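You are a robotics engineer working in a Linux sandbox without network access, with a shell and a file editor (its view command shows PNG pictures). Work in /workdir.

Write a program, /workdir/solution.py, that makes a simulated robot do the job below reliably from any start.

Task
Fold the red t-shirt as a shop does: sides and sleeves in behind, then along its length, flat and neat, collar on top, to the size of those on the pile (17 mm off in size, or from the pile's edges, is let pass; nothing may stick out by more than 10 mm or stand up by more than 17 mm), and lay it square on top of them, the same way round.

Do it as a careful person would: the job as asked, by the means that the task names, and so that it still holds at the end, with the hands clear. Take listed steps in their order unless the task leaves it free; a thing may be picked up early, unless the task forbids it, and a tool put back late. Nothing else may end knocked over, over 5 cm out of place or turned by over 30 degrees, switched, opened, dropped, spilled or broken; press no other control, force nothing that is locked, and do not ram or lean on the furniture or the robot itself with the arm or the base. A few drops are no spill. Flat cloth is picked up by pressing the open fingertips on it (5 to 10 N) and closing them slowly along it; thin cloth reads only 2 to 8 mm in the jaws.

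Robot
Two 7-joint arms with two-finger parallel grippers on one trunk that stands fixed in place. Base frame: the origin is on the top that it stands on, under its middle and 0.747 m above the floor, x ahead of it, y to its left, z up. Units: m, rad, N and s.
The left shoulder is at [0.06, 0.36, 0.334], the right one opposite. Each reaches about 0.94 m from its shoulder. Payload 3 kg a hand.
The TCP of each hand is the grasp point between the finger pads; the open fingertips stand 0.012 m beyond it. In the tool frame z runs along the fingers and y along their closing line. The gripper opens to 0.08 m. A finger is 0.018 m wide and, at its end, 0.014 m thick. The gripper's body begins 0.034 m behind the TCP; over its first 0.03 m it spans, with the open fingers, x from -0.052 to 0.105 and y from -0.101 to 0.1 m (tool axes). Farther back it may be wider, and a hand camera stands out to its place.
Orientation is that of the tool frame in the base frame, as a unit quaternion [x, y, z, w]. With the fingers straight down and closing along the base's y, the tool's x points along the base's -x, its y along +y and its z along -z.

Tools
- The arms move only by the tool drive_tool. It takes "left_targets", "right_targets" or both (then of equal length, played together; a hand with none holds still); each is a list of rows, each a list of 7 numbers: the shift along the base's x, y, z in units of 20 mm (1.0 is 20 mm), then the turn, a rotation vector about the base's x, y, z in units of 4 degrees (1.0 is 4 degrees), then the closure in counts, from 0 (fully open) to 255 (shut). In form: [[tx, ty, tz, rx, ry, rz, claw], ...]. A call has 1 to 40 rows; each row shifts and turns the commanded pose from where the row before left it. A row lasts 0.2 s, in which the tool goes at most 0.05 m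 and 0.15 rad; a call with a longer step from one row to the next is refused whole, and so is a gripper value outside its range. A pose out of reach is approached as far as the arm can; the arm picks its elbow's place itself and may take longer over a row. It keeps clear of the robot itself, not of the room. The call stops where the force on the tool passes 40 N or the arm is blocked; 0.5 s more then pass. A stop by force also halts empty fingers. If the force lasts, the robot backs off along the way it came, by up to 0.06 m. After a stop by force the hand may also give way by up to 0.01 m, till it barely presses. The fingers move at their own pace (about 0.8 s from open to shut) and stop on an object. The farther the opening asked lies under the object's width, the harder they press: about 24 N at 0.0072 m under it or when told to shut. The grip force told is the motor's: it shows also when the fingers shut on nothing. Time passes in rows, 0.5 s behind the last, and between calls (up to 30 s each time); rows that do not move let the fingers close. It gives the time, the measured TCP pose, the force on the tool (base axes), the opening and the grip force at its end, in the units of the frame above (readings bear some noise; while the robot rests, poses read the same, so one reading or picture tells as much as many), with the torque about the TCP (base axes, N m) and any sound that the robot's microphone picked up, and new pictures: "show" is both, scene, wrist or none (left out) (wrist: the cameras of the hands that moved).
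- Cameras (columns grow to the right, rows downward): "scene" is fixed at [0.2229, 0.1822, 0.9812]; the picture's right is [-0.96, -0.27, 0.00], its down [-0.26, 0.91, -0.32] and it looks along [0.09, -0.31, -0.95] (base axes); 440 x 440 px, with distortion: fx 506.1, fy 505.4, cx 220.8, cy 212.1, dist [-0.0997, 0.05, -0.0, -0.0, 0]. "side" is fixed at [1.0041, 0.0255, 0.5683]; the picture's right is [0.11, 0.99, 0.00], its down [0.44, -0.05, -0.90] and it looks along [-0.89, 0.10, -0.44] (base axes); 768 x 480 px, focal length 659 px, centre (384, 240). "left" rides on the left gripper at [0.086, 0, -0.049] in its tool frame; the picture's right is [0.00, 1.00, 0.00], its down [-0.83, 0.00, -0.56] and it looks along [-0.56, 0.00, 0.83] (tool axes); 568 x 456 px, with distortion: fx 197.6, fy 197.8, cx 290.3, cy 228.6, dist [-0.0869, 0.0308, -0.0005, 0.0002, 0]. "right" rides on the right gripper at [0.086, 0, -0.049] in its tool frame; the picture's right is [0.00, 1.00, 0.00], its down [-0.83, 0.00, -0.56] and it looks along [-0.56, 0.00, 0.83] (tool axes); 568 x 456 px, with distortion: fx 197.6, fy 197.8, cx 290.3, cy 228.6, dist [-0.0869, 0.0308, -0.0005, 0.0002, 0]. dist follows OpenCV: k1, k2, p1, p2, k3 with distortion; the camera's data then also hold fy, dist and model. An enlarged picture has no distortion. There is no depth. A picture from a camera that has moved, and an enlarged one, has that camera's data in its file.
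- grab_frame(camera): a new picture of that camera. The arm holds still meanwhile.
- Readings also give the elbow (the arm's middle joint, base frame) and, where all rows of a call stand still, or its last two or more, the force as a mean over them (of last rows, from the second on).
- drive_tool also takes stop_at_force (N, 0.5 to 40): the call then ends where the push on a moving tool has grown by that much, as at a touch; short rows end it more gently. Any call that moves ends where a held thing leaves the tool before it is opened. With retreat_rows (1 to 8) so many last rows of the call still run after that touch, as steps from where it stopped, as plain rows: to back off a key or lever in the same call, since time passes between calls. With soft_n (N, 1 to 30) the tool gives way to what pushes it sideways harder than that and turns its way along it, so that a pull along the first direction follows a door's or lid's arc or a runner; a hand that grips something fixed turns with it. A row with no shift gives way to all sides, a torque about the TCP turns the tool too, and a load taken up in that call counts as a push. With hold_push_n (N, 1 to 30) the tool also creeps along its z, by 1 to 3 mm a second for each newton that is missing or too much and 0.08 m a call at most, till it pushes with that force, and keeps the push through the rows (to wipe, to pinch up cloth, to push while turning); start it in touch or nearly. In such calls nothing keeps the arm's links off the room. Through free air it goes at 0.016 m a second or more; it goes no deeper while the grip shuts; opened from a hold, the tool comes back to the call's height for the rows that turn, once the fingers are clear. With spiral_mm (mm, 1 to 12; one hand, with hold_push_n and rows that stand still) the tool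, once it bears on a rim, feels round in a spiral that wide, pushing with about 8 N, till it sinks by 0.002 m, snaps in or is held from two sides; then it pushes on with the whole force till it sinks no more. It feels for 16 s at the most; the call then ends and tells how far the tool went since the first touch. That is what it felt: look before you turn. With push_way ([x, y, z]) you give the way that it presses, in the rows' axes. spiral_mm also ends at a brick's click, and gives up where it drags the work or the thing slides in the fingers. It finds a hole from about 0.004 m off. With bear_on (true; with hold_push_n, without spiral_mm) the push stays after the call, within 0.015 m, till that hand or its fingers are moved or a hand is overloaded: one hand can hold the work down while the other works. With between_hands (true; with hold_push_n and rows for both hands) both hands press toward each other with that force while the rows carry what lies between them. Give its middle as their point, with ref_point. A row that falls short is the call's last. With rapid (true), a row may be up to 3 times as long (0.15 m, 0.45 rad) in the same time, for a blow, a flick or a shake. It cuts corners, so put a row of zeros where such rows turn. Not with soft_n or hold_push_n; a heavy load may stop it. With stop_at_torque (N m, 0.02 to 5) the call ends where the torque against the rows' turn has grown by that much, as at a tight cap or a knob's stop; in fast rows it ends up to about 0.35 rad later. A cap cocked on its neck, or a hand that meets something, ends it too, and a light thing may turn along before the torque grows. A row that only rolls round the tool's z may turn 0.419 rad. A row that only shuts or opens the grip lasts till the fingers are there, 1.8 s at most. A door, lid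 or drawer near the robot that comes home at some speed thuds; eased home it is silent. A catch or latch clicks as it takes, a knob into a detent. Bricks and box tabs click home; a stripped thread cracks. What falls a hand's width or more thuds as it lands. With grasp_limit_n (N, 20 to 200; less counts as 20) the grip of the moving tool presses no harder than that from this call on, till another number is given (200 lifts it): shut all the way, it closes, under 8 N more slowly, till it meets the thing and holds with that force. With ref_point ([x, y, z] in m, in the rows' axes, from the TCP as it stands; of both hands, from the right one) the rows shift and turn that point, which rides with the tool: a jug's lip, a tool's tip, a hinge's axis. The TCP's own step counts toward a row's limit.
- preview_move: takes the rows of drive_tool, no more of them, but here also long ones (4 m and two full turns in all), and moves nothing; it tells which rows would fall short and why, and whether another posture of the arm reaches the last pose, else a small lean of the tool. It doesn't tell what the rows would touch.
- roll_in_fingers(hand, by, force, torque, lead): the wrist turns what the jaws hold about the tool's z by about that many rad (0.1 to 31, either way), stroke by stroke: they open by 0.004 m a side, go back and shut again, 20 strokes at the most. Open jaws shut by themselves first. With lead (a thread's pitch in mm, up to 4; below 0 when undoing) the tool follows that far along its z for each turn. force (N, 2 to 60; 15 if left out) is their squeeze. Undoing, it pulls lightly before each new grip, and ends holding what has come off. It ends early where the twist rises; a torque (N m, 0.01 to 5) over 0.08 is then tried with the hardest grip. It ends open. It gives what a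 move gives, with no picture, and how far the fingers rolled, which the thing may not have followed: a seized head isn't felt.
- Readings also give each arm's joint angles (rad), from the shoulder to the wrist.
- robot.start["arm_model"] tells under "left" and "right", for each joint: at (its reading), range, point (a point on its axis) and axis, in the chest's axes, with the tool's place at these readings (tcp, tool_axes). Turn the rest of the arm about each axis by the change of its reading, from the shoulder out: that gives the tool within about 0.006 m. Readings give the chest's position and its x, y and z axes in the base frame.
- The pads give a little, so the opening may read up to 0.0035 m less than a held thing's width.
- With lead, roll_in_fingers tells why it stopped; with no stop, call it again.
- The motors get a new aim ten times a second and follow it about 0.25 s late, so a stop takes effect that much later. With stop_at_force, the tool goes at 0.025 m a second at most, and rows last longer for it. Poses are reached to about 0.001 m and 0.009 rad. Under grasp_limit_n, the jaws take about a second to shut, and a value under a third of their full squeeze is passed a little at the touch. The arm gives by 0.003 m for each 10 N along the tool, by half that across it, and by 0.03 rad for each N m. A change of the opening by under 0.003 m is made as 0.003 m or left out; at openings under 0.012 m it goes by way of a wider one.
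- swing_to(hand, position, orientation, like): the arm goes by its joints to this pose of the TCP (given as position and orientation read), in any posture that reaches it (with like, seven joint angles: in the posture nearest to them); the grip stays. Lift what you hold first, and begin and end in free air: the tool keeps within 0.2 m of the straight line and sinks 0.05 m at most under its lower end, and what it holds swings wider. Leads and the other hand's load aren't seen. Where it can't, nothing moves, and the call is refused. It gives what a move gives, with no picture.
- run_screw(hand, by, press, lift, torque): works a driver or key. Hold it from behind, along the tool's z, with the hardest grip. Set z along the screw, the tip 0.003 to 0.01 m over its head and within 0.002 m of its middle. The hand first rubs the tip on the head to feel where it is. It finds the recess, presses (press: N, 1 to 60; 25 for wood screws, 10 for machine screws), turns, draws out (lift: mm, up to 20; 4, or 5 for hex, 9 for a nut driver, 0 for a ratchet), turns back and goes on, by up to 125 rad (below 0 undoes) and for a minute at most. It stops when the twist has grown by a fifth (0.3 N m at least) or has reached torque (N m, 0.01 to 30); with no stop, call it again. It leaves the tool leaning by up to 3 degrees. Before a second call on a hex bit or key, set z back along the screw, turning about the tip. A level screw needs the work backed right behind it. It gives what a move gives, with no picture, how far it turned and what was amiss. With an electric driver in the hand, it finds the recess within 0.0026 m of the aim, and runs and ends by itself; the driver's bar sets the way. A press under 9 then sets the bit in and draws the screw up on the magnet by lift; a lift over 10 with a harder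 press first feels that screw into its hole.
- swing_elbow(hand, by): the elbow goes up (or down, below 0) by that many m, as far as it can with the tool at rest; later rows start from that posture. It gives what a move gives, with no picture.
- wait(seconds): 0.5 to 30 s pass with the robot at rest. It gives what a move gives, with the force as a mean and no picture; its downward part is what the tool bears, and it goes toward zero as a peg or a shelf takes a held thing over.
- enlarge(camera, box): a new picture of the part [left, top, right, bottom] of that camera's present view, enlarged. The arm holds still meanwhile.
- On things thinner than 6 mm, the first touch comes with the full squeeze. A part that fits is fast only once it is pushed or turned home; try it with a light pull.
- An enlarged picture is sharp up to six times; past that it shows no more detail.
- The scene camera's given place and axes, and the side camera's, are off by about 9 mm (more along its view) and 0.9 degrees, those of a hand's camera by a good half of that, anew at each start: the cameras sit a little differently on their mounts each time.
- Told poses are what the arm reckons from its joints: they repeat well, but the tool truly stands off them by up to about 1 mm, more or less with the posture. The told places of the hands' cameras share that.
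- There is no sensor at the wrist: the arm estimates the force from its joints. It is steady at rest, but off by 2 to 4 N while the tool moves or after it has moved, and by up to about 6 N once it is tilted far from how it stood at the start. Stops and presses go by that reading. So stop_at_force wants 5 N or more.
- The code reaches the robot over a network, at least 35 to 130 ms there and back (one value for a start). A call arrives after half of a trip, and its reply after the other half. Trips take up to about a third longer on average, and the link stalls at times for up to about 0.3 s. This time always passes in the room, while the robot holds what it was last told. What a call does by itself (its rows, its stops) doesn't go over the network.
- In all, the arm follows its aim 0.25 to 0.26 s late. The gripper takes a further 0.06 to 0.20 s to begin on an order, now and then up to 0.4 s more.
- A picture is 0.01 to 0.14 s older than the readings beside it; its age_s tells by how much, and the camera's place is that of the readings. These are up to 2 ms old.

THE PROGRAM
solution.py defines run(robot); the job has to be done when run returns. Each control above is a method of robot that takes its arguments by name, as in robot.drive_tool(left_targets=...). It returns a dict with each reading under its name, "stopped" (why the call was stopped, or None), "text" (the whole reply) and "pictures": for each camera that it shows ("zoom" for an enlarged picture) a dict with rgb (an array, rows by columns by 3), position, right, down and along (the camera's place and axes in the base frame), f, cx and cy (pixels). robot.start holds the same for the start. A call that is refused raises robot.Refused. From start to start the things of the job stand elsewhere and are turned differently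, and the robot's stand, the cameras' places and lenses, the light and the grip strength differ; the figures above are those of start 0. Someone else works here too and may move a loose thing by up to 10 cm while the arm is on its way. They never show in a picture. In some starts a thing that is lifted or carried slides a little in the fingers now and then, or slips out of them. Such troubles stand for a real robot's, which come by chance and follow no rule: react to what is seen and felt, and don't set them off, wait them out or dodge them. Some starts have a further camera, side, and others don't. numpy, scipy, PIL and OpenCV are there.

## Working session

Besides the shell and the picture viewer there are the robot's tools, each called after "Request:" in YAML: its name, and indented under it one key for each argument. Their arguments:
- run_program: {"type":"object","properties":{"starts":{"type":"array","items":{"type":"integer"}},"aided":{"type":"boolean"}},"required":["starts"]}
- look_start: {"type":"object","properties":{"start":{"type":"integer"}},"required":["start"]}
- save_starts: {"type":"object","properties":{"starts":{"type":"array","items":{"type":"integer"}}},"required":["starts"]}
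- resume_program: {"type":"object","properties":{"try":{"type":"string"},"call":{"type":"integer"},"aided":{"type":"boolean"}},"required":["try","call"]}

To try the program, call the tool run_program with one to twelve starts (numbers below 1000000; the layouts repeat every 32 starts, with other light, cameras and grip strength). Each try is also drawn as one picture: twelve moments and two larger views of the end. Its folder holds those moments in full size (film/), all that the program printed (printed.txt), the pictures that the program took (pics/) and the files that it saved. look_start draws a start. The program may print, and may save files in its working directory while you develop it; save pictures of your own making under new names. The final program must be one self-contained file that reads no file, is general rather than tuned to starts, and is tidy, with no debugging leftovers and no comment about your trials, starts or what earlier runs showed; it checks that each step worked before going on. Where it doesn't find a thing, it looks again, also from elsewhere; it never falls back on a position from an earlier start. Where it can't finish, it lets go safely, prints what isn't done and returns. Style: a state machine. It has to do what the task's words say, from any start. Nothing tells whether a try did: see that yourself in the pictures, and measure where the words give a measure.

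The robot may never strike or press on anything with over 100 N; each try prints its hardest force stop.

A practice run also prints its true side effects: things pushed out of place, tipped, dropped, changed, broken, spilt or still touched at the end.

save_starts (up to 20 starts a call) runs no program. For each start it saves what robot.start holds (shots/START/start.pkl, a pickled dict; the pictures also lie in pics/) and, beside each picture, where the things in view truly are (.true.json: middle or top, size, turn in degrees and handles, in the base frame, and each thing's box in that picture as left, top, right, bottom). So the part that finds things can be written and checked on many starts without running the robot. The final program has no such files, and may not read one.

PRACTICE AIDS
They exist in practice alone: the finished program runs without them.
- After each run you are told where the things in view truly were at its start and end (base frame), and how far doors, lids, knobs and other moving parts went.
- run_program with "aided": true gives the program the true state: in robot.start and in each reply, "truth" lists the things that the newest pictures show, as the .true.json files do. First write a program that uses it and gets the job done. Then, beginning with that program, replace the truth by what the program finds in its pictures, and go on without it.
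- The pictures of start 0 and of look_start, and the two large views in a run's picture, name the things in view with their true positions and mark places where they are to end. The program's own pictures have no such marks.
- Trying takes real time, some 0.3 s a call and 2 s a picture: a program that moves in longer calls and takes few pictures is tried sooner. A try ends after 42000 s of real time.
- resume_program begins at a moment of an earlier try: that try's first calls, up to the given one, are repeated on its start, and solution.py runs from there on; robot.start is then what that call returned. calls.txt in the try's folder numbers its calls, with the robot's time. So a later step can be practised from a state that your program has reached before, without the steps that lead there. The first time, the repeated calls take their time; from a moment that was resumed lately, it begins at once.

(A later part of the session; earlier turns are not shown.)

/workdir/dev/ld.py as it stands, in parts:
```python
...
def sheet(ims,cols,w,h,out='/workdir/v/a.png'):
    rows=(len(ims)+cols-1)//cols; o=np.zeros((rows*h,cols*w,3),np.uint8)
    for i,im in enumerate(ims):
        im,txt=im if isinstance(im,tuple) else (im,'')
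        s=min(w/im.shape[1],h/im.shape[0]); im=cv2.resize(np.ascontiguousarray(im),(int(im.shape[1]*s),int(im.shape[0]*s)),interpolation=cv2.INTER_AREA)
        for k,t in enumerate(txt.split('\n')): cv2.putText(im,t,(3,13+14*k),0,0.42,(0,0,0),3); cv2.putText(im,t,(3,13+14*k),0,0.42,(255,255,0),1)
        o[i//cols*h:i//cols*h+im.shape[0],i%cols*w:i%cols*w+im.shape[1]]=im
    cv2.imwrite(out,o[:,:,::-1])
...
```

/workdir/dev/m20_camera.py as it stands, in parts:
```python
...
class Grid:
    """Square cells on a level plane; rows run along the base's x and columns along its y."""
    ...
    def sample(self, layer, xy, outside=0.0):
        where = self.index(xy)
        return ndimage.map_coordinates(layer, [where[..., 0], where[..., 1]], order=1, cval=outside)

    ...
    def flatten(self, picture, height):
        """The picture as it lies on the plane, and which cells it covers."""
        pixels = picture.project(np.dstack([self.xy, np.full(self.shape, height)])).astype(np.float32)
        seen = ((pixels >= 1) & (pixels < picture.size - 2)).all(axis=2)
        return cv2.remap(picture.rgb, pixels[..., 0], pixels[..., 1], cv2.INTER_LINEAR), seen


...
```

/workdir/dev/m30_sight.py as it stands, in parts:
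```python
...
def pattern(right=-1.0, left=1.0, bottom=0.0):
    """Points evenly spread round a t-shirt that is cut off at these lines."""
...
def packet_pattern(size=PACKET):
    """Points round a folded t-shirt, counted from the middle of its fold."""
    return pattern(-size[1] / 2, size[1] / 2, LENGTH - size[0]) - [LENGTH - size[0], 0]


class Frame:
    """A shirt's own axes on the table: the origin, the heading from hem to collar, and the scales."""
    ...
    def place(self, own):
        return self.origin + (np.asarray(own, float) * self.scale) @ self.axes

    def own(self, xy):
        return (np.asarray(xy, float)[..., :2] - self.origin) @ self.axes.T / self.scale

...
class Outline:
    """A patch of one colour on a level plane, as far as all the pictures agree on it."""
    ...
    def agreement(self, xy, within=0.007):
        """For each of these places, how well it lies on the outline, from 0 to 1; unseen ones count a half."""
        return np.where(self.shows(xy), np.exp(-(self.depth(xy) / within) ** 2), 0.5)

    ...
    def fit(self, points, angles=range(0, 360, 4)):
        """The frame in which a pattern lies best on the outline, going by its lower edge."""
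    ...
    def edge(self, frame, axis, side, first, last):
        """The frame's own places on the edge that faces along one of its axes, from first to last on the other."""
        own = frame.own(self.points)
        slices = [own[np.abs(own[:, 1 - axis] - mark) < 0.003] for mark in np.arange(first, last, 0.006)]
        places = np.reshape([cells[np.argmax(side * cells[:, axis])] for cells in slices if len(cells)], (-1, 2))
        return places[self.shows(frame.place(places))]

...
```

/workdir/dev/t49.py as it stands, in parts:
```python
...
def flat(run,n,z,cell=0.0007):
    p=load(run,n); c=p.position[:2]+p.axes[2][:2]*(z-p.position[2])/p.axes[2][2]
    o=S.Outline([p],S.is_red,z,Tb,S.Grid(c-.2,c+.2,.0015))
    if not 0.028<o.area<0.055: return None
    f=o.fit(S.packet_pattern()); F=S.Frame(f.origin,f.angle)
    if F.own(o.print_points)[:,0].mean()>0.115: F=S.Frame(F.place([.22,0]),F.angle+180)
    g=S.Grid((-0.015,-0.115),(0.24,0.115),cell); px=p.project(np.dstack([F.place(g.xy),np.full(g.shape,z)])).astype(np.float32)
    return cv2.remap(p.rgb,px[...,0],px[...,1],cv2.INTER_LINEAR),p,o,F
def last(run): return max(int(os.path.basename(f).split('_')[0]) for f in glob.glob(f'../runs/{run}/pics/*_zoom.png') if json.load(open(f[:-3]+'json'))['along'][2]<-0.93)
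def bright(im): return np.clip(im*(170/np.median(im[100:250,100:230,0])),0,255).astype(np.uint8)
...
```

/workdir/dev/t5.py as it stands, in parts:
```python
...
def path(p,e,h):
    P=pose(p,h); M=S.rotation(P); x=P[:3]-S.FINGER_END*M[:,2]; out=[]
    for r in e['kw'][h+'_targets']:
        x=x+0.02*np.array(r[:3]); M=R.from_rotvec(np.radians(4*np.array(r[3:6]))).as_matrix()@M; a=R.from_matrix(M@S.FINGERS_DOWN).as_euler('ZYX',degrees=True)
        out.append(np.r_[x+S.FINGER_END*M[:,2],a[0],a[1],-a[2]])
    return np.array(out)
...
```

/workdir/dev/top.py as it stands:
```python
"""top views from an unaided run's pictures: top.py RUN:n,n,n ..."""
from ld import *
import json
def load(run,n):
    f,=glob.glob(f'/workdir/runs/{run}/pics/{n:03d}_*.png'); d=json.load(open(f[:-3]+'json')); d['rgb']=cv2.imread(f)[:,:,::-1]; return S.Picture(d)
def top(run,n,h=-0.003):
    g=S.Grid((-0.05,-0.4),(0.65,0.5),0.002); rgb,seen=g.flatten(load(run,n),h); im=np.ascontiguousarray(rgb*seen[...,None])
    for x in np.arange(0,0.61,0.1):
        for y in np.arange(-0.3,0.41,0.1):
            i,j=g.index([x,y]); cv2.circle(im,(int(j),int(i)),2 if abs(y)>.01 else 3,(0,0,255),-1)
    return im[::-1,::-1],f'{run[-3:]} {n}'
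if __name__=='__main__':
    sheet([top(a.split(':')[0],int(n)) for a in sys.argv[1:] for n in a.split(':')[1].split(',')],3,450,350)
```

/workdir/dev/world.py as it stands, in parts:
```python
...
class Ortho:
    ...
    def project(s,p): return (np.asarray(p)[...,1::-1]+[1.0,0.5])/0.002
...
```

```bash
cd /workdir/dev; cat > t50.py <<'E'
"""shirt before the length fold, packet on table (left, right), first and last on the pile"""
from t49 import *
def looks(run):
    ns=[]
    for f in glob.glob(f'../runs/{run}/pics/*_left.json'):
        n=int(os.path.basename(f).split('_')[0]); p=json.load(open(f))['position']
        if abs(p[1]-0.2)<0.01 and p[2]>0.42 and os.path.exists(f'../runs/{run}/pics/{n+3:03d}_zoom.png') and os.path.exists(f'../runs/{run}/pics/{n+2:03d}_zoom.png'): ns.append(n)
    return sorted(ns)
def outl(run,n,z):
    ps=[load(run,n+2),load(run,n+3)]
    return ps,S.Outline(ps,S.is_red,z,Tb,S.Grid((-0.05,-.45),(.7,.5),.002))
def view(p,F,z,lo=-0.015,hi=0.24,cell=0.0008):
    g=S.Grid((lo,-0.115),(hi,0.115),cell); px=p.project(np.dstack([F.place(g.xy),np.full(g.shape,z)])).astype(np.float32)
    im=cv2.remap(p.rgb,px[...,0],px[...,1],cv2.INTER_LINEAR)
    return np.clip(im*(170/max(20,np.median(im[60:120,60:120,0]))),0,255).astype(np.uint8)[::-1,::-1]
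def pilelooks(run):
    return sorted(int(os.path.basename(f).split('_')[0]) for f in glob.glob(f'../runs/{run}/pics/*_zoom.png') if json.load(open(f[:-3]+'json'))['along'][2]<-0.93 and json.load(open(f[:-3]+'json'))['position'][2]<0.42)
if __name__=='__main__':
    ims=[]
    for run in sys.argv[1:]:
        run=glob.glob(f'../runs/{run}')[0][8:]
        pk=[]
        for n in looks(run)[::-1]:
            ps,o=outl(run,n,0.012)
            if o.area>0.055: break
            pk.append((n,ps,o))
        for n,ps,o in (pk[-1],pk[0]):
            f=o.fit(S.packet_pattern()); F=S.Frame(f.origin,f.angle)
            if F.own(o.print_points)[:,0].mean()>0.115: F=S.Frame(F.place([.22,0]),F.angle+180)
            ims+=[(view(p,F,0.012),f'{run[-3:]} {n}') for p in ps]
        first=[k for k in pilelooks(run) if k>pk[0][0]+4][1]
        for k in (first,last(run)):
            r=flat(run,k,0.071)
            ims.append((view(r[1],r[3],0.071) if r else ims[-1][0]*0,f'pile {k}'))
    sheet(ims,6,280,310)
E
python3 t50.py '087*452' '087*455' '087*454' '087*457'
```

```text
(no output)
```

View /workdir/v/a.png

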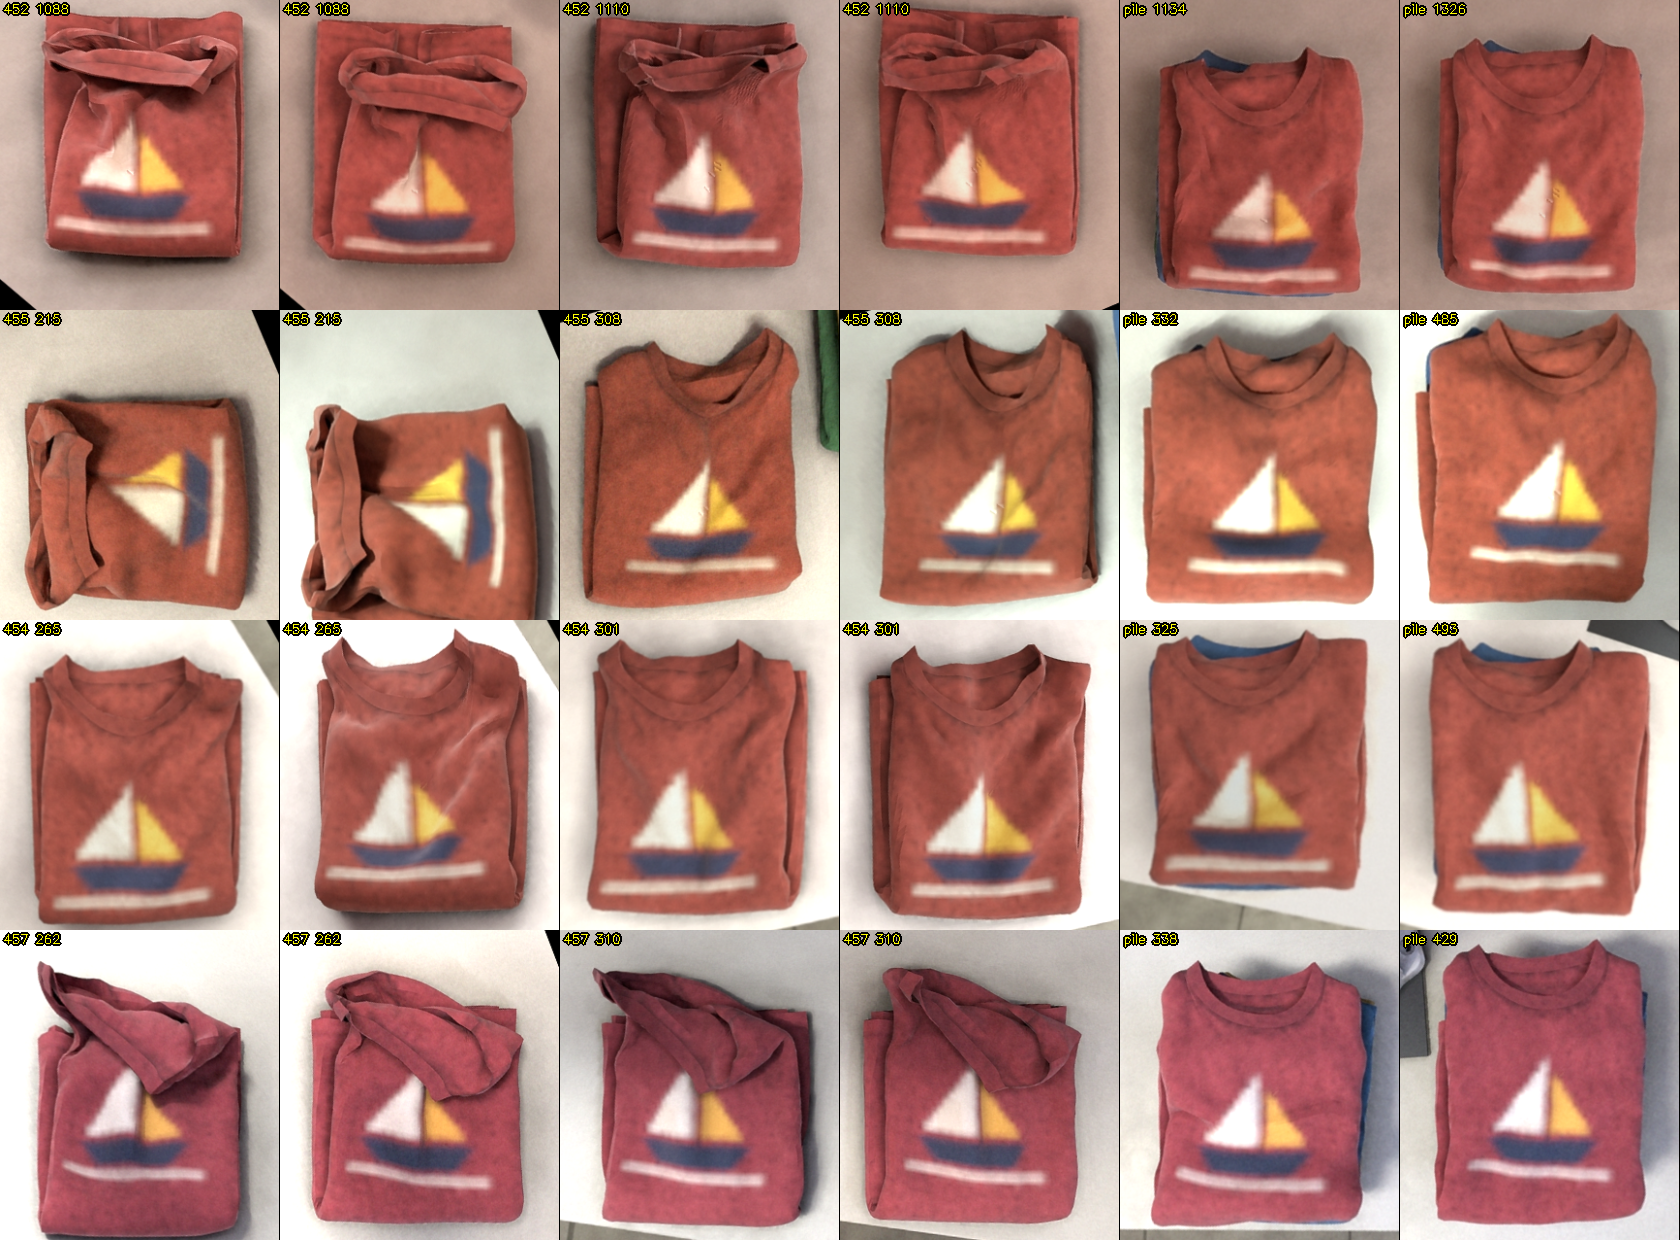

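```bash
cd /workdir; grep -l TAPER -r dev/old | head -20; grep -h "^TAPER" -r dev/old | sort | uniq -c; ls runs | cut -c1-3 | uniq -c | tail -16
```

```text
dev/old/solution_087.py
dev/old/ctx19/m50_job.py
      2 TAPER = 0.046
      6 073
      6 074
      6 075
      6 076
     12 077
     12 078
     12 079
     12 080
      8 081
      6 082
      1 083
      1 084
      1 085
     12 086
     12 087
     12 088
```

```bash
cd /workdir/dev; for r in 079 080 081 082 083 084 085 086 087; do for d in ../runs/$r*; do grep -h -E "^edges|edges beyond" $d/printed.txt | tail -1 | sed "s|^|${d:8} |"; done; done | cut -c1-140; sed -n 200,321p m30_sight.py
```

```text
079_start359 edges beyond those of the pile: [[0, -3], [2, 2]] mm, standing up: 10 mm
079_start363 edges beyond those of the pile: [[0, -5], [5, 2]] mm, standing up: 10 mm
079_start366 edges beyond those of the pile: [[4, 1], [-5, -4]] mm, standing up: 11 mm
079_start367 edges beyond those of the pile: [[6, 3], [2, 0]] mm, standing up: 7 mm
079_start369 edges beyond those of the pile: [[1, -2], [0, -2]] mm, standing up: 7 mm
079_start370 edges beyond those of the pile: [[-2, -8], [10, -21]] mm, standing up: 15 mm
079_start375 edges beyond those of the pile: [[-1, -5], [-3, -6]] mm, standing up: 11 mm
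079_start376 edges beyond those of the pile: [[-1, 0], [4, 18]] mm, standing up: 12 mm
079_start379 edges beyond those of the pile: [[4, 2], [0, 2]] mm, standing up: 13 mm
079_start380 edges beyond those of the pile: [[-2, -5], [-5, -4]] mm, standing up: 11 mm
079_start383 edges beyond those of the pile: [[5, -8], [14, -7]] mm, standing up: 12 mm
086_start418 edges beyond those of the pile: [[7, 0], [-5, 7]] mm, sticking out: 2 mm, standing up: 7 mm
086_start420 edges beyond those of the pile: [[5, 3], [2, 2]] mm, sticking out: 4 mm, standing up: 11 mm
086_start421 edges beyond those of the pile: [[1, -2], [-2, -1]] mm, sticking out: 2 mm, standing up: 11 mm
086_start427 edges beyond those of the pile: [[2, -5], [0, -1]] mm, sticking out: 2 mm, standing up: 12 mm
086_start428 edges beyond those of the pile: [[5, 2], [3, 4]] mm, sticking out: 3 mm, standing up: 10 mm
086_start430 edges beyond those of the pile: [[6, 3], [3, 1]] mm, sticking out: 8 mm, standing up: 13 mm
086_start433 edges beyond those of the pile: [[5, 0], [-3, -1]] mm, sticking out: 4 mm, standing up: 11 mm
086_start434 edges beyond those of the pile: [[2, 0], [-1, -2]] mm, sticking out: 4 mm, standing up: 11 mm
086_start436 edges beyond those of the pile: [[5, -3], [-9, -9]] mm, sticking out: 3 mm, standing up: 11 mm
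086_start440 edges beyond those of the pile: [[4, -13], [1, -3]] mm, sticking out: 3 mm, standing up: 10 mm
086_start445 edges beyond those of the pile: [[1, -3], [2, 2]] mm, sticking out: 2 mm, standing up: 10 mm
086_start447 edges beyond those of the pile: [[2, -6], [0, 2]] mm, sticking out: 1 mm, standing up: 10 mm
087_start448 edges beyond those of the pile: [[-4, -1], [-1, -7]] mm, sticking out: 2 mm, standing up: 13 mm
087_start449 edges beyond those of the pile: [[4, -1], [1, -1]] mm, sticking out: 10 mm, standing up: 14 mm
087_start450 edges beyond those of the pile: [[7, 0], [11, -8]] mm, sticking out: 3 mm, standing up: 11 mm
087_start451 edges beyond those of the pile: [[-1, -1], [0, 0]] mm, sticking out: 3 mm, standing up: 14 mm
087_start452 edges beyond those of the pile: [[-1, -3], [-4, -5]] mm, sticking out: 4 mm, standing up: 13 mm
087_start453 edges beyond those of the pile: [[6, 2], [-6, -6]] mm, sticking out: 4 mm, standing up: 14 mm
087_start454 edges beyond those of the pile: [[-2, -4], [-3, -3]] mm, sticking out: 3 mm, standing up: 10 mm
087_start455 edges beyond those of the pile: [[7, 4], [6, 5]] mm, sticking out: 4 mm, standing up: 11 mm
087_start456 edges beyond those of the pile: [[1, -4], [1, 2]] mm, sticking out: 3 mm, standing up: 11 mm
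087_start457 edges beyond those of the pile: [[8, 6], [-4, -4]] mm, sticking out: 3 mm, standing up: 10 mm
087_start459 edges beyond those of the pile: [[3, -4], [5, -5]] mm, sticking out: 4 mm, standing up: 17 mm

    def shortfall(self, places, way):
        """How far the patch ends short of each of these places, going along this way; zero where that end is not in view."""
        backs = np.arange(0, 0.26, 0.003)
        short = backs[(self.depth(places[:, None] - np.outer(backs, way)) > 0).argmax(axis=1)]
        return short * self.shows(places - np.outer(short, way))

    def farthest(self, place):
        return self.points[np.linalg.norm(self.points - place, axis=1).argmax()]


# ----------------------------------------------------------------------------------------------
# The table and the pile
# ----------------------------------------------------------------------------------------------

# The plates under the arms: the middle of the left one, and half their size.
PLATE, PLATE_HALF = np.array([0.03, 0.36]), np.array([0.13, 0.10])
# How far under its top a folded shirt is widest.
ROUNDING = 0.009


def box_distance(offsets, half):
    beyond = np.abs(offsets) - half
    return np.linalg.norm(np.maximum(beyond, 0), axis=-1) + np.minimum(beyond.max(axis=-1), 0)


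def beside_plates(xy):
    return box_distance(np.stack([xy[..., 0], np.abs(xy[..., 1])], -1) - PLATE, PLATE_HALF)


class Table:
    """The top that the robot stands on: its height, its front edge and its sides."""

    def __init__(self, pictures, height):
        self.height, along = height, np.arange(-0.42, 0.421, 0.012)
        angle, far, _ = self.nearest_edge(pictures, np.arange(-45, 45.1), np.arange(0.24, 0.86, 0.004), along)
        angle, self.far, _ = self.nearest_edge(pictures, angle + np.arange(-2, 2.1, 0.25), far + np.arange(-0.012, 0.03, 0.002),
                                               along, contrast=1.0)
        self.normal, self.sides = direction(angle), []

    def nearest_edge(self, pictures, angles, fars, along, contrast=0.06):
        """Heading and distance of the nearest long straight edge, and how clear it is."""
        grid, slopes = Grid((-0.1, -1.0), (0.9, 1.0), 0.004), []
        for picture in pictures:
            rgb, seen = grid.flatten(picture, self.height)
            tone = cv2.GaussianBlur(np.log(rgb.astype(np.float32) + 12), (0, 0), 1.0)
            slopes.append((*np.gradient(tone, axis=(0, 1)), cv2.erode(seen.astype(np.uint8), grid.disc(0.012))))
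        score = np.zeros((len(angles), len(fars)))
        for row, normal in zip(score, map(direction, angles)):
            cells = np.round(grid.index(fars[:, None, None] * normal + along[:, None] * perp(normal))).astype(int)
            cells = tuple(np.moveaxis(np.clip(cells, 0, np.array(grid.shape) - 1), 2, 0))
            edges = [(np.linalg.norm(dx[cells] * normal[0] + dy[cells] * normal[1], axis=-1)
                      - 2 * np.linalg.norm(dy[cells] * normal[0] - dx[cells] * normal[1], axis=-1)) * seen[cells]
                     for dx, dy, seen in slopes]
            row += np.clip(np.max(edges, axis=0) / contrast, 0, 1).mean(axis=1)
        profile = score.max(axis=0)
        first = int(np.argmax(profile >= 0.7 * profile.max()))
        peak = first + int(np.argmax(profile[first:first + 8]))
        return angles[np.argmax(score[:, peak])], fars[peak], profile[peak]

    def find_sides(self, pictures, places):
        """Finds the sides, which lie beyond the arms' plates and beyond these places."""
        for side in (1, -1):
            outward = side * perp(self.normal)
            least = max(PLATE * [1, side] @ outward + 0.04, (places @ outward).max())
            _, far, clear = self.nearest_edge(pictures, [heading(outward)], least + np.arange(0, 0.5, 0.004),
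                                              -side * (self.far - np.arange(0.02, 0.3, 0.008)), contrast=0.03)
            self.sides.append((outward, far if clear > 0.5 else least + 0.03))

    def inset(self, xy):
        return self.far - np.asarray(xy)[..., :2] @ self.normal

    def beyond_sides(self, xy):
        return np.max([xy @ outward - far for outward, far in self.sides], axis=0, initial=-1.0)

    def covers(self, xy):
        return (self.inset(xy) > 0.002) & (self.beyond_sides(xy) < 0.04)


class Pile:
    """The folded shirts: the height of their top, and its frame with the origin in the middle of the fold."""

    def __init__(self, pictures, table):
        wide = Grid((-0.1, -0.85), (0.8, 0.85), 0.005)
        found = max((Outline([p], is_blue, table.height + 0.05, table, wide) for p in pictures), key=lambda o: o.area)
        if found.area < 0.02:
            raise Trouble("the pile is not in sight")
        self.middle, self.top = found.middle, table.height + 0.06
        self.measure(pictures, table)

    def measure(self, pictures, table):
        outline = Outline(pictures, is_blue, self.top - ROUNDING, table, Grid(self.middle - 0.25, self.middle + 0.25, 0.0015))
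        if outline.area < 0.02:
            raise Trouble("the pile is not in sight")
        fitted = outline.fit(packet_pattern())
        frame = Frame(fitted.origin, fitted.angle)
        own = frame.own(outline.points)
        self.size = np.ptp(own, axis=0)
        self.frame = Frame(frame.place(own.min(axis=0) + [0, self.size[1] / 2]), frame.angle)
        self.middle = self.frame.place([self.size[0] / 2, 0])

    def surface(self, pictures, lowest, highest):
        """Points all over the pile, short of its rim, with their heights above its top."""
        points = relief(pictures, Grid(self.middle - 0.17, self.middle + 0.17, 0.0012), self.top + np.arange(lowest, highest, 0.001))
        return points[self.beside(points) < -0.022] - self.top * UP

    def moved(self, shift):
        """The pile as it would stand after this shift."""
        pile = copy.copy(self)
        pile.frame, pile.middle = Frame(self.frame.origin + shift, self.frame.angle), self.middle + shift
        return pile

    def overhang(self, xy):
        """How far these places reach beyond the fold and the right side, and beyond the collar and the left side."""
        own = self.frame.own(xy) - [self.size[0] / 2, 0]
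        return np.array([-own.min(axis=0), own.max(axis=0)]) - self.size / 2

    def beside(self, xy):
        return box_distance(self.frame.own(xy) - [self.size[0] / 2, 0], self.size / 2 + 0.006)

    def distance(self, points):
        return np.maximum(self.beside(points), points[..., 2] - self.top)
```

```bash
cd /workdir/dev; cat > /tmp/w/x.py <<'E'
from t49 import *
for a in ('079','086','087'):
    W=[]
    for d in sorted(glob.glob(f'../runs/{a}*')):
        if 'edges' not in open(d+'/printed.txt').read(): continue
        try: r=flat(d[8:],last(d[8:]),0.071)
        except Exception as e: continue
        if not r: continue
        _,p,o,F=r; own=F.own(o.points)
        w=[1000*np.ptp(own[np.abs(own[:,0]-x)<0.004,1]) for x in (0.025,0.06,0.11,0.15,0.18)]
        W.append(w); print(d[8:],np.round(w))
    print(a,np.round(np.mean(W,0)),np.round(np.std(W,0)))
E
python3 - < /tmp/w/x.py; python3 t49.py 079
```

```text
079_start359 [173. 177. 187. 193. 191.]
079_start363 [186. 192. 191. 194. 198.]
079_start366 [151. 153. 160. 166. 162.]
079_start367 [168. 175. 179. 178. 162.]
079_start369 [161. 166. 170. 174. 174.]
079_start375 [158. 165. 173. 170. 173.]
079_start379 [178. 177. 174. 176. 172.]
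079_start380 [168. 169. 175. 172. 171.]
079 [168. 172. 176. 178. 175.] [10. 11.  9. 10. 12.]
086_start418 [171. 170. 172. 173. 166.]
086_start420 [180. 178. 181. 184. 179.]
086_start421 [171. 174. 176. 176. 170.]
086_start427 [181. 177. 179. 179. 179.]
086_start428 [178. 184. 188. 187. 188.]
086_start430 [165. 169. 181. 185. 179.]
086_start433 [166. 169. 174. 178. 178.]
086_start434 [166. 173. 174. 175. 170.]
086_start440 [170. 170. 179. 182. 176.]
086_start445 [172. 186. 187. 185. 181.]
086_start447 [169. 175. 176. 175. 172.]
086 [172. 175. 179. 180. 176.] [5. 6. 5. 5. 6.]
087_start448 [180. 179. 176. 174. 170.]
087_start449 [160. 169. 176. 171. 174.]
087_start450 [160. 171. 177. 179. 174.]
087_start451 [172. 175. 182. 182. 179.]
087_start452 [158. 160. 166. 168. 164.]
087_start453 [175. 175. 171. 170. 167.]
087_start454 [166. 173. 176. 178. 180.]
087_start455 [178. 186. 194. 198. 186.]
087_start456 [181. 181. 190. 193. 186.]
087_start457 [170. 166. 170. 170. 160.]
087 [170. 174. 178. 178. 174.] [ 8.  7.  8. 10.  8.]
```

View /workdir/v/a.png

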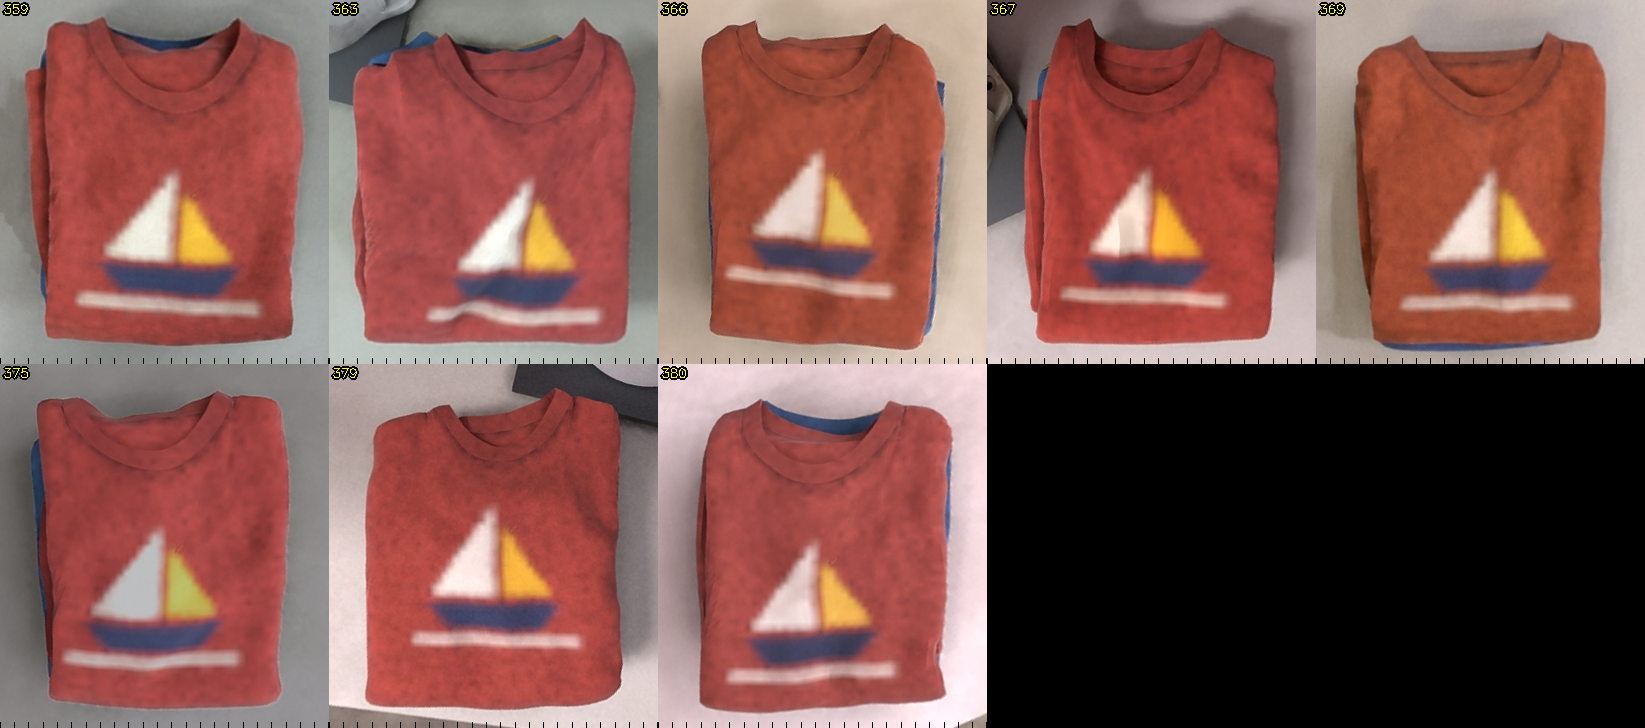

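```bash
cd /workdir/dev; cat > t51.py <<'E'
"""after first side fold, before the length fold (both cameras), and at the end"""
from t50 import *
def study(run):
    L=looks(run)[::-1]; out={}
    for n in L:
        ps,o=outl(run,n,0.003)
        if o.area<0.055 and 'two' not in out: continue
        if 'two' not in out:
            f=o.fit(S.pattern(-.085,.085)); out['two']=(ps,o,S.Frame(f.origin,f.angle)); continue
        if o.area>0.092:
            fs={s:o.fit(S.pattern(*((-1,.085) if s>0 else (-.085,1)))) for s in (1,-1)}
            sc={s:o.agreement(f.place(S.pattern(*((-1,.085) if s>0 else (-.085,1))))).mean() for s,f in fs.items()}
            out['first']=max(sc,key=sc.get); break
    return out
if __name__=='__main__':
    from multiprocessing import Pool
    runs=[d[8:] for a in sys.argv[1:] for d in sorted(glob.glob(f'../runs/{a}*')) if 'Done:' in open(d+'/printed.txt').read()]
    def f(run):
        try:
            r=flat(run,last(run),0.071); o=study(run)
        except Exception as e: return None
        if not r: return None
        im=bright(r[0])
        for k in range(24): im[:6,int(k*10/.7):int(k*10/.7)+1]=0
        return im[::-1,::-1],f"{run[-3:]} first {o.get('first')} ang {o['two'][2].angle:.0f}"
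    with Pool(6) as p: ims=[x for x in p.map(f,runs) if x]
    print([x[1] for x in ims]); sheet(ims,5,329,364)
E
nproc; python3 t51.py 079 087; python3 t51.py 086
```

```text
2
['359 first -1 ang 38', '363 first 1 ang 70', '366 first 1 ang 57', '367 first 1 ang 70', '369 first 1 ang 59', '375 first -1 ang 112', '379 first -1 ang 263', '380 first -1 ang 241', '448 first 1 ang 65', '449 first -1 ang 244', '450 first 1 ang 70', '451 first -1 ang 244', '452 first -1 ang 40', '453 first 1 ang 238', '454 first -1 ang 245', '455 first 1 ang 337', '456 first -1 ang 299', '457 first 1 ang 70']
['418 first 1 ang 67', '420 first -1 ang 40', '421 first 1 ang 305', '427 first 1 ang 71', '428 first -1 ang 57', '430 first 1 ang 63', '433 first 1 ang 60', '434 first -1 ang 42', '440 first 1 ang 51', '445 first -1 ang 38', '447 first -1 ang 243']
```

View /workdir/v/a.png

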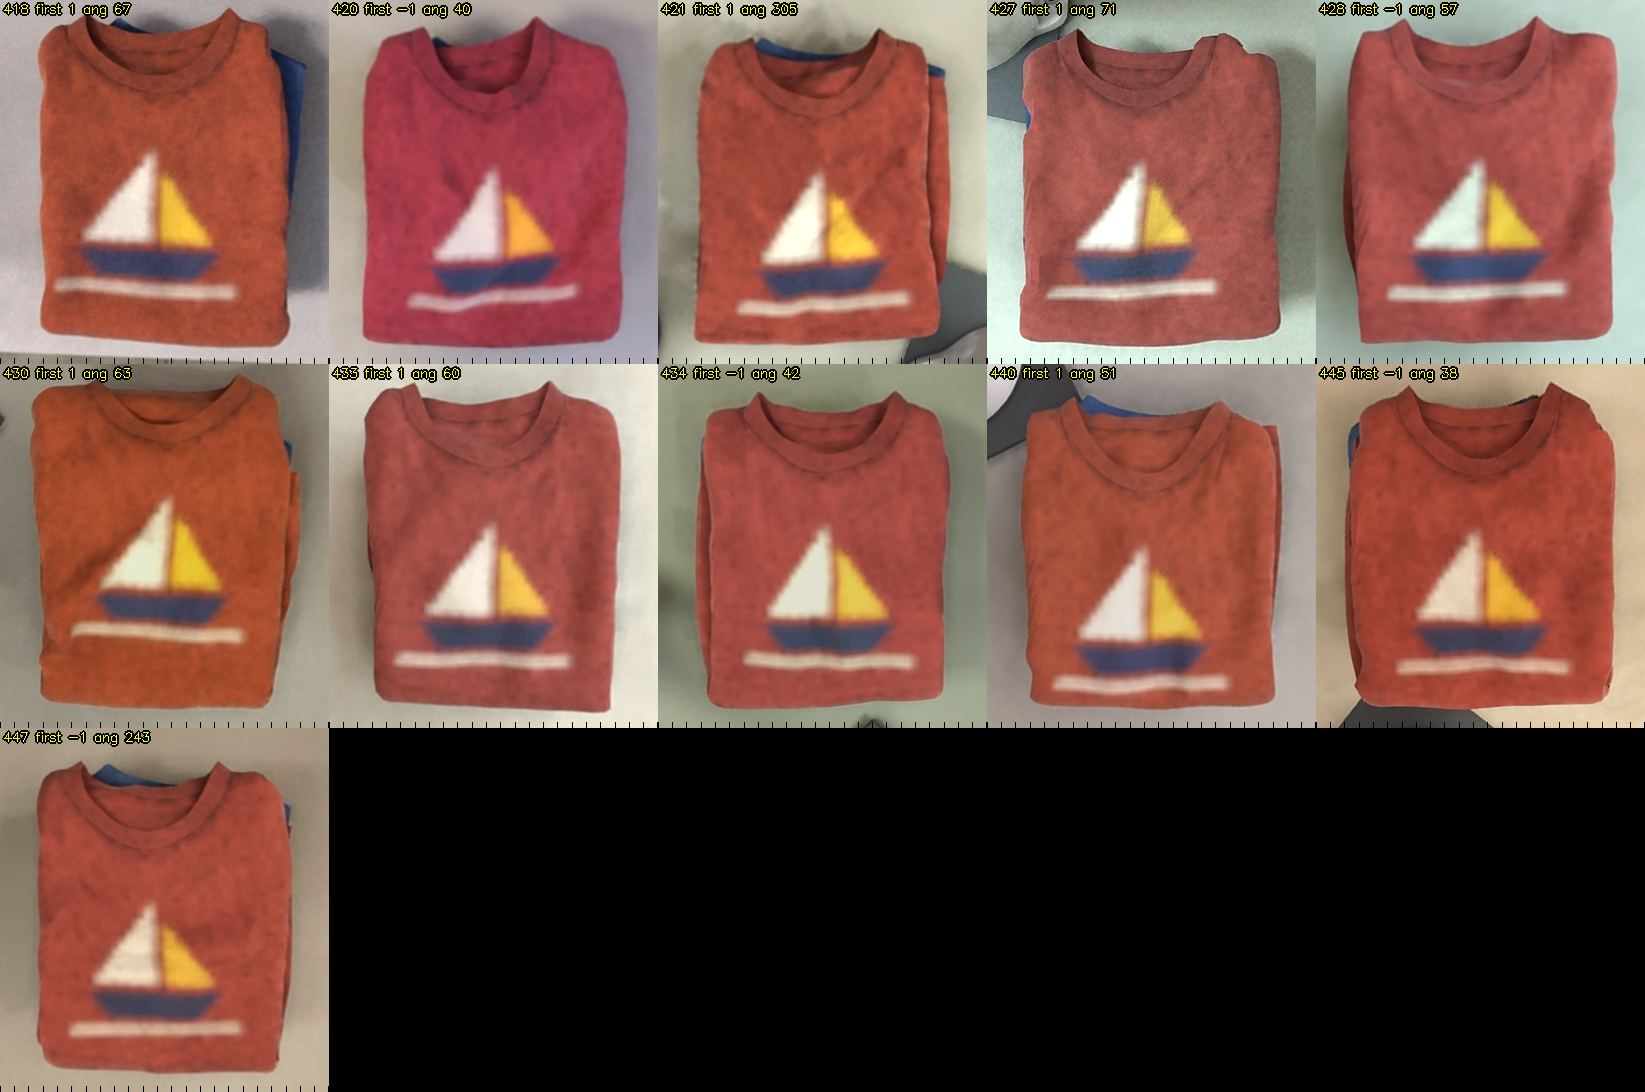

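```bash
cd /workdir/dev; sed -n 1,130p m20_camera.py | grep -n -A32 "^class Grid"; grep -h -E "^SPREADING|wider <" -r old | sort | uniq -c; cat t29.py | head -30
```

```text
41:class Grid:
42-    """Square cells on a level plane; rows run along the base's x and columns along its y."""
43-
44-    def __init__(self, low, high, cell):
45-        self.low, self.cell = np.array(low, float), cell
46-        self.shape = tuple(int(round(n)) for n in (np.array(high) - self.low) / cell)
47-        self.xy = self.low + np.moveaxis(np.indices(self.shape), 0, -1) * cell
48-
49-    def index(self, xy):
50-        return (np.asarray(xy, float) - self.low) / self.cell
51-
52-    def sample(self, layer, xy, outside=0.0):
53-        where = self.index(xy)
54-        return ndimage.map_coordinates(layer, [where[..., 0], where[..., 1]], order=1, cval=outside)
55-
56-    def disc(self, radius):
57-        n = 2 * max(1, int(round(radius / self.cell))) + 1
58-        return cv2.getStructuringElement(cv2.MORPH_ELLIPSE, (n, n))
59-
60-    def flatten(self, picture, height):
61-        """The picture as it lies on the plane, and which cells it covers."""
62-        pixels = picture.project(np.dstack([self.xy, np.full(self.shape, height)])).astype(np.float32)
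63-        seen = ((pixels >= 1) & (pixels < picture.size - 2)).all(axis=2)
64-        return cv2.remap(picture.rgb, pixels[..., 0], pixels[..., 1], cv2.INTER_LINEAR), seen
65-
66-
67-def relief(pictures, grid, heights):
68-    """Points of a surface. For each cell of the last picture, the height at which the others show the same grain of cloth."""
69-    level, grains = np.median(heights), []
70-    for picture in pictures:
71-        shade = np.log(grid.flatten(picture, level)[0].mean(axis=2, dtype=np.float32) + 10)
72-        grain = cv2.GaussianBlur(shade, (0, 0), 0.001 / grid.cell) - cv2.GaussianBlur(shade, (0, 0), 0.003 / grid.cell)
73-        grains.append(np.tanh(grain / 0.012))
      2         if not (-0.045 < longer < 0.026 and -0.026 < wider < 0.016) or outline.printed < 0.001:
      4         if not (-0.05 < longer < 0.04 and -0.026 < wider < 0.016) or outline.printed < 0.001:
      2 SPREADING = np.array([-0.004, 0.014])
      1 SPREADING = np.array([0.003, 0.016])
      2 SPREADING = np.array([0.007, 0.016])
      1 SPREADING = np.array([0.009, 0.016])
"""every lay on the pile: packet picture, result picture, true hem and neck"""
from ov import *
from top import P
ims=[]; runs=[os.path.basename(d) for a in sys.argv[1:] for d in sorted(glob.glob(f'../runs/{a}*'))]
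def view(p,f,z,txt):
    g=S.Grid((-0.03,-0.125),(0.27,0.125),0.001); xy=f.place(g.xy); px=p.project(np.dstack([xy,np.full(g.shape,z)])).astype(np.float32)
    im=cv2.remap(p.rgb,px[...,0],px[...,1],cv2.INTER_LINEAR); cv2.rectangle(im,tuple(np.int32(g.index(np.array([0,-.0915]))[::-1])),tuple(np.int32(g.index(np.array([.221,.0915]))[::-1])),(0,255,0),1); ims.append((im[::-1,::-1],txt))
for run in runs:
    sn=snaps(run); L=log(run); LK=None
    for k in [k for k in sn if sn[k]['state']=='carry']:
        LK=LK or looks(run); n,ps,b,T,grips=[x for x in LK if x[0]<=k+4][-1]; o=draw(ps,b,T,grips)[1]; f=sn[k]['job']['frame']; pile=sn[k]['bench']['pile']
        k2=min([q for q in sn if q>k and sn[q]['state'] in('recover','finish','return_pile')],default=None)
        if k2 is None or not any(k<q<k2 and sn[q]['state']=='check_pile' for q in sn): continue
        view(min(ps,key=lambda p:S.norm(p.position[:2]-o.middle)),f,o.height+.007,run[4:])
        e=[e for e in L[:k2+3] if e['call']=='enlarge'][-1]; p,_=P(run,e['n'],e['kw']['camera'])
        view(p,pile.frame,pile.top+.011,''); r=S.Outline([p],S.is_red,pile.top+.011,b['table'],S.Grid(pile.middle-.2,pile.middle+.2,.0015)); own=pile.frame.own(r.points); q=f.own(o.points)
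        es=[e for e in L[k:k+30] if e['call']=='drive_tool' and any(e['kw'].get(h+'_targets') and e['kw'][h+'_targets'][-1][6]==255 for h in S.HANDS)]
        s=f"{run[:3]} {run[9:]} packet {1000*q[:,0].min():3.0f} {1000*q[:,0].max():.0f} w{1000*np.ptp(q[:,1]):.0f} o{[round(1000*es[0][h+'_opening']) for h in S.HANDS if es[0]['kw'].get(h+'_targets')]} result x {1000*own[:,0].min():3.0f} {1000*own[:,0].max():.0f} L{1000*np.ptp(own[:,0]):.0f} y {1000*own[:,1].min():4.0f} {1000*own[:,1].max():3.0f} W{1000*np.ptp(own[:,1]):.0f}"
        R=[t for e in L[:k2+3] for t in e.get('truth') or [] if 'red' in t['name']]
        if R: R=R[-1]; s+=f" | table hem {(1000*f.own(np.array(T['own_corners'][:2]))[:,0]).round()} pile hem {(1000*pile.frame.own(np.array(R['own_corners'][:2]))[:,0]).round()} neck {1000*pile.frame.own(R['neck'])[0]:.0f} size {R.get('size')} top {1000*(R['top_z']-pile.top):.0f}"
        print(s)
sheet(ims[-32:],8,195,234)
```

```bash
cd /workdir/dev; cat > t52.py <<'E'
"""top layer's edge on the last views"""
from t49 import *
from scipy import ndimage
def layer(p,o,F,size=(0.222,0.18),thr=0.035):
    g=S.Grid(o.middle-0.2,o.middle+0.2,0.001)
    shade=np.log(cv2.GaussianBlur(g.flatten(p,o.height)[0][...,0].astype(np.float32),(0,0),0.8)+5)
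    res=[]
    for side in (1,-1):
        rim=o.edge(F,1,side,0.015,size[0]-0.035)
        ins=np.arange(0.003,0.026,0.001)
        xy=F.place(rim[:,None]-np.outer(ins,[0,side]))
        sl=np.gradient(g.sample(shade,xy),axis=1)*(o.grid.sample(o.plain,xy)>np.minimum(0.006,0.5*ins))
        inset=np.where(sl.max(1)>thr,ins[sl.argmax(1)],0)
        top=ndimage.median_filter(side*rim[:,1]-inset,3)
        res.append((rim,side*top,sl.max(1),(side*rim[:,1]).max()-np.percentile(top,[60,75,100])))
    return res
if __name__=='__main__':
    ims=[]
    for d in sorted(x for a in sys.argv[1:] for x in glob.glob(f'../runs/{a}*')):
        if 'Done:' not in open(d+'/printed.txt').read(): continue
        r=flat(d[8:],last(d[8:]),0.071)
        if r:
            im=bright(r[0]); res=layer(*r[1:])
            for rim,top,s,_ in res:
                for (x,y),t in zip(rim,top): cv2.circle(im,(int((t+0.115)/.0007),int((x+0.015)/.0007)),1,(0,255,0),-1)
            v=np.round(1000*np.max([x[3] for x in res],0)).astype(int)
            print(d[-3:],v,[np.round(np.median(x[2]),3) for x in res])
            ims.append((np.ascontiguousarray(im[::-1,::-1]),f'{d[-3:]} {v}'))
    sheet(ims,5,329,364)
E
python3 t52.py 086 087
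```

```text
418 [5 3 1] [np.float32(0.009), np.float32(0.063)]
420 [2 2 0] [np.float32(0.015), np.float32(0.014)]
421 [15 12  7] [np.float32(0.026), np.float32(0.133)]
427 [3 2 1] [np.float32(0.017), np.float32(0.036)]
428 [7 6 5] [np.float32(0.078), np.float32(0.012)]
430 [11  9  0] [np.float32(0.024), np.float32(0.082)]
433 [5 2 0] [np.float32(0.037), np.float32(0.013)]
434 [10  9  5] [np.float32(0.091), np.float32(0.02)]
440 [6 4 3] [np.float32(0.039), np.float32(0.058)]
445 [5 4 3] [np.float32(0.072), np.float32(0.011)]
447 [2 1 1] [np.float32(0.025), np.float32(0.019)]
448 [3 2 1] [np.float32(0.019), np.float32(0.03)]
449 [8 5 1] [np.float32(0.04), np.float32(0.012)]
450 [7 6 1] [np.float32(0.056), np.float32(0.013)]
451 [4 4 3] [np.float32(0.095), np.float32(0.016)]
452 [12 11  8] [np.float32(0.114), np.float32(0.011)]
453 [6 6 5] [np.float32(0.021), np.float32(0.055)]
454 [8 5 0] [np.float32(0.033), np.float32(0.105)]
455 [13 11 10] [np.float32(0.114), np.float32(0.021)]
456 [2 1 1] [np.float32(0.027), np.float32(0.017)]
457 [8 8 2] [np.float32(0.111), np.float32(0.027)]
```

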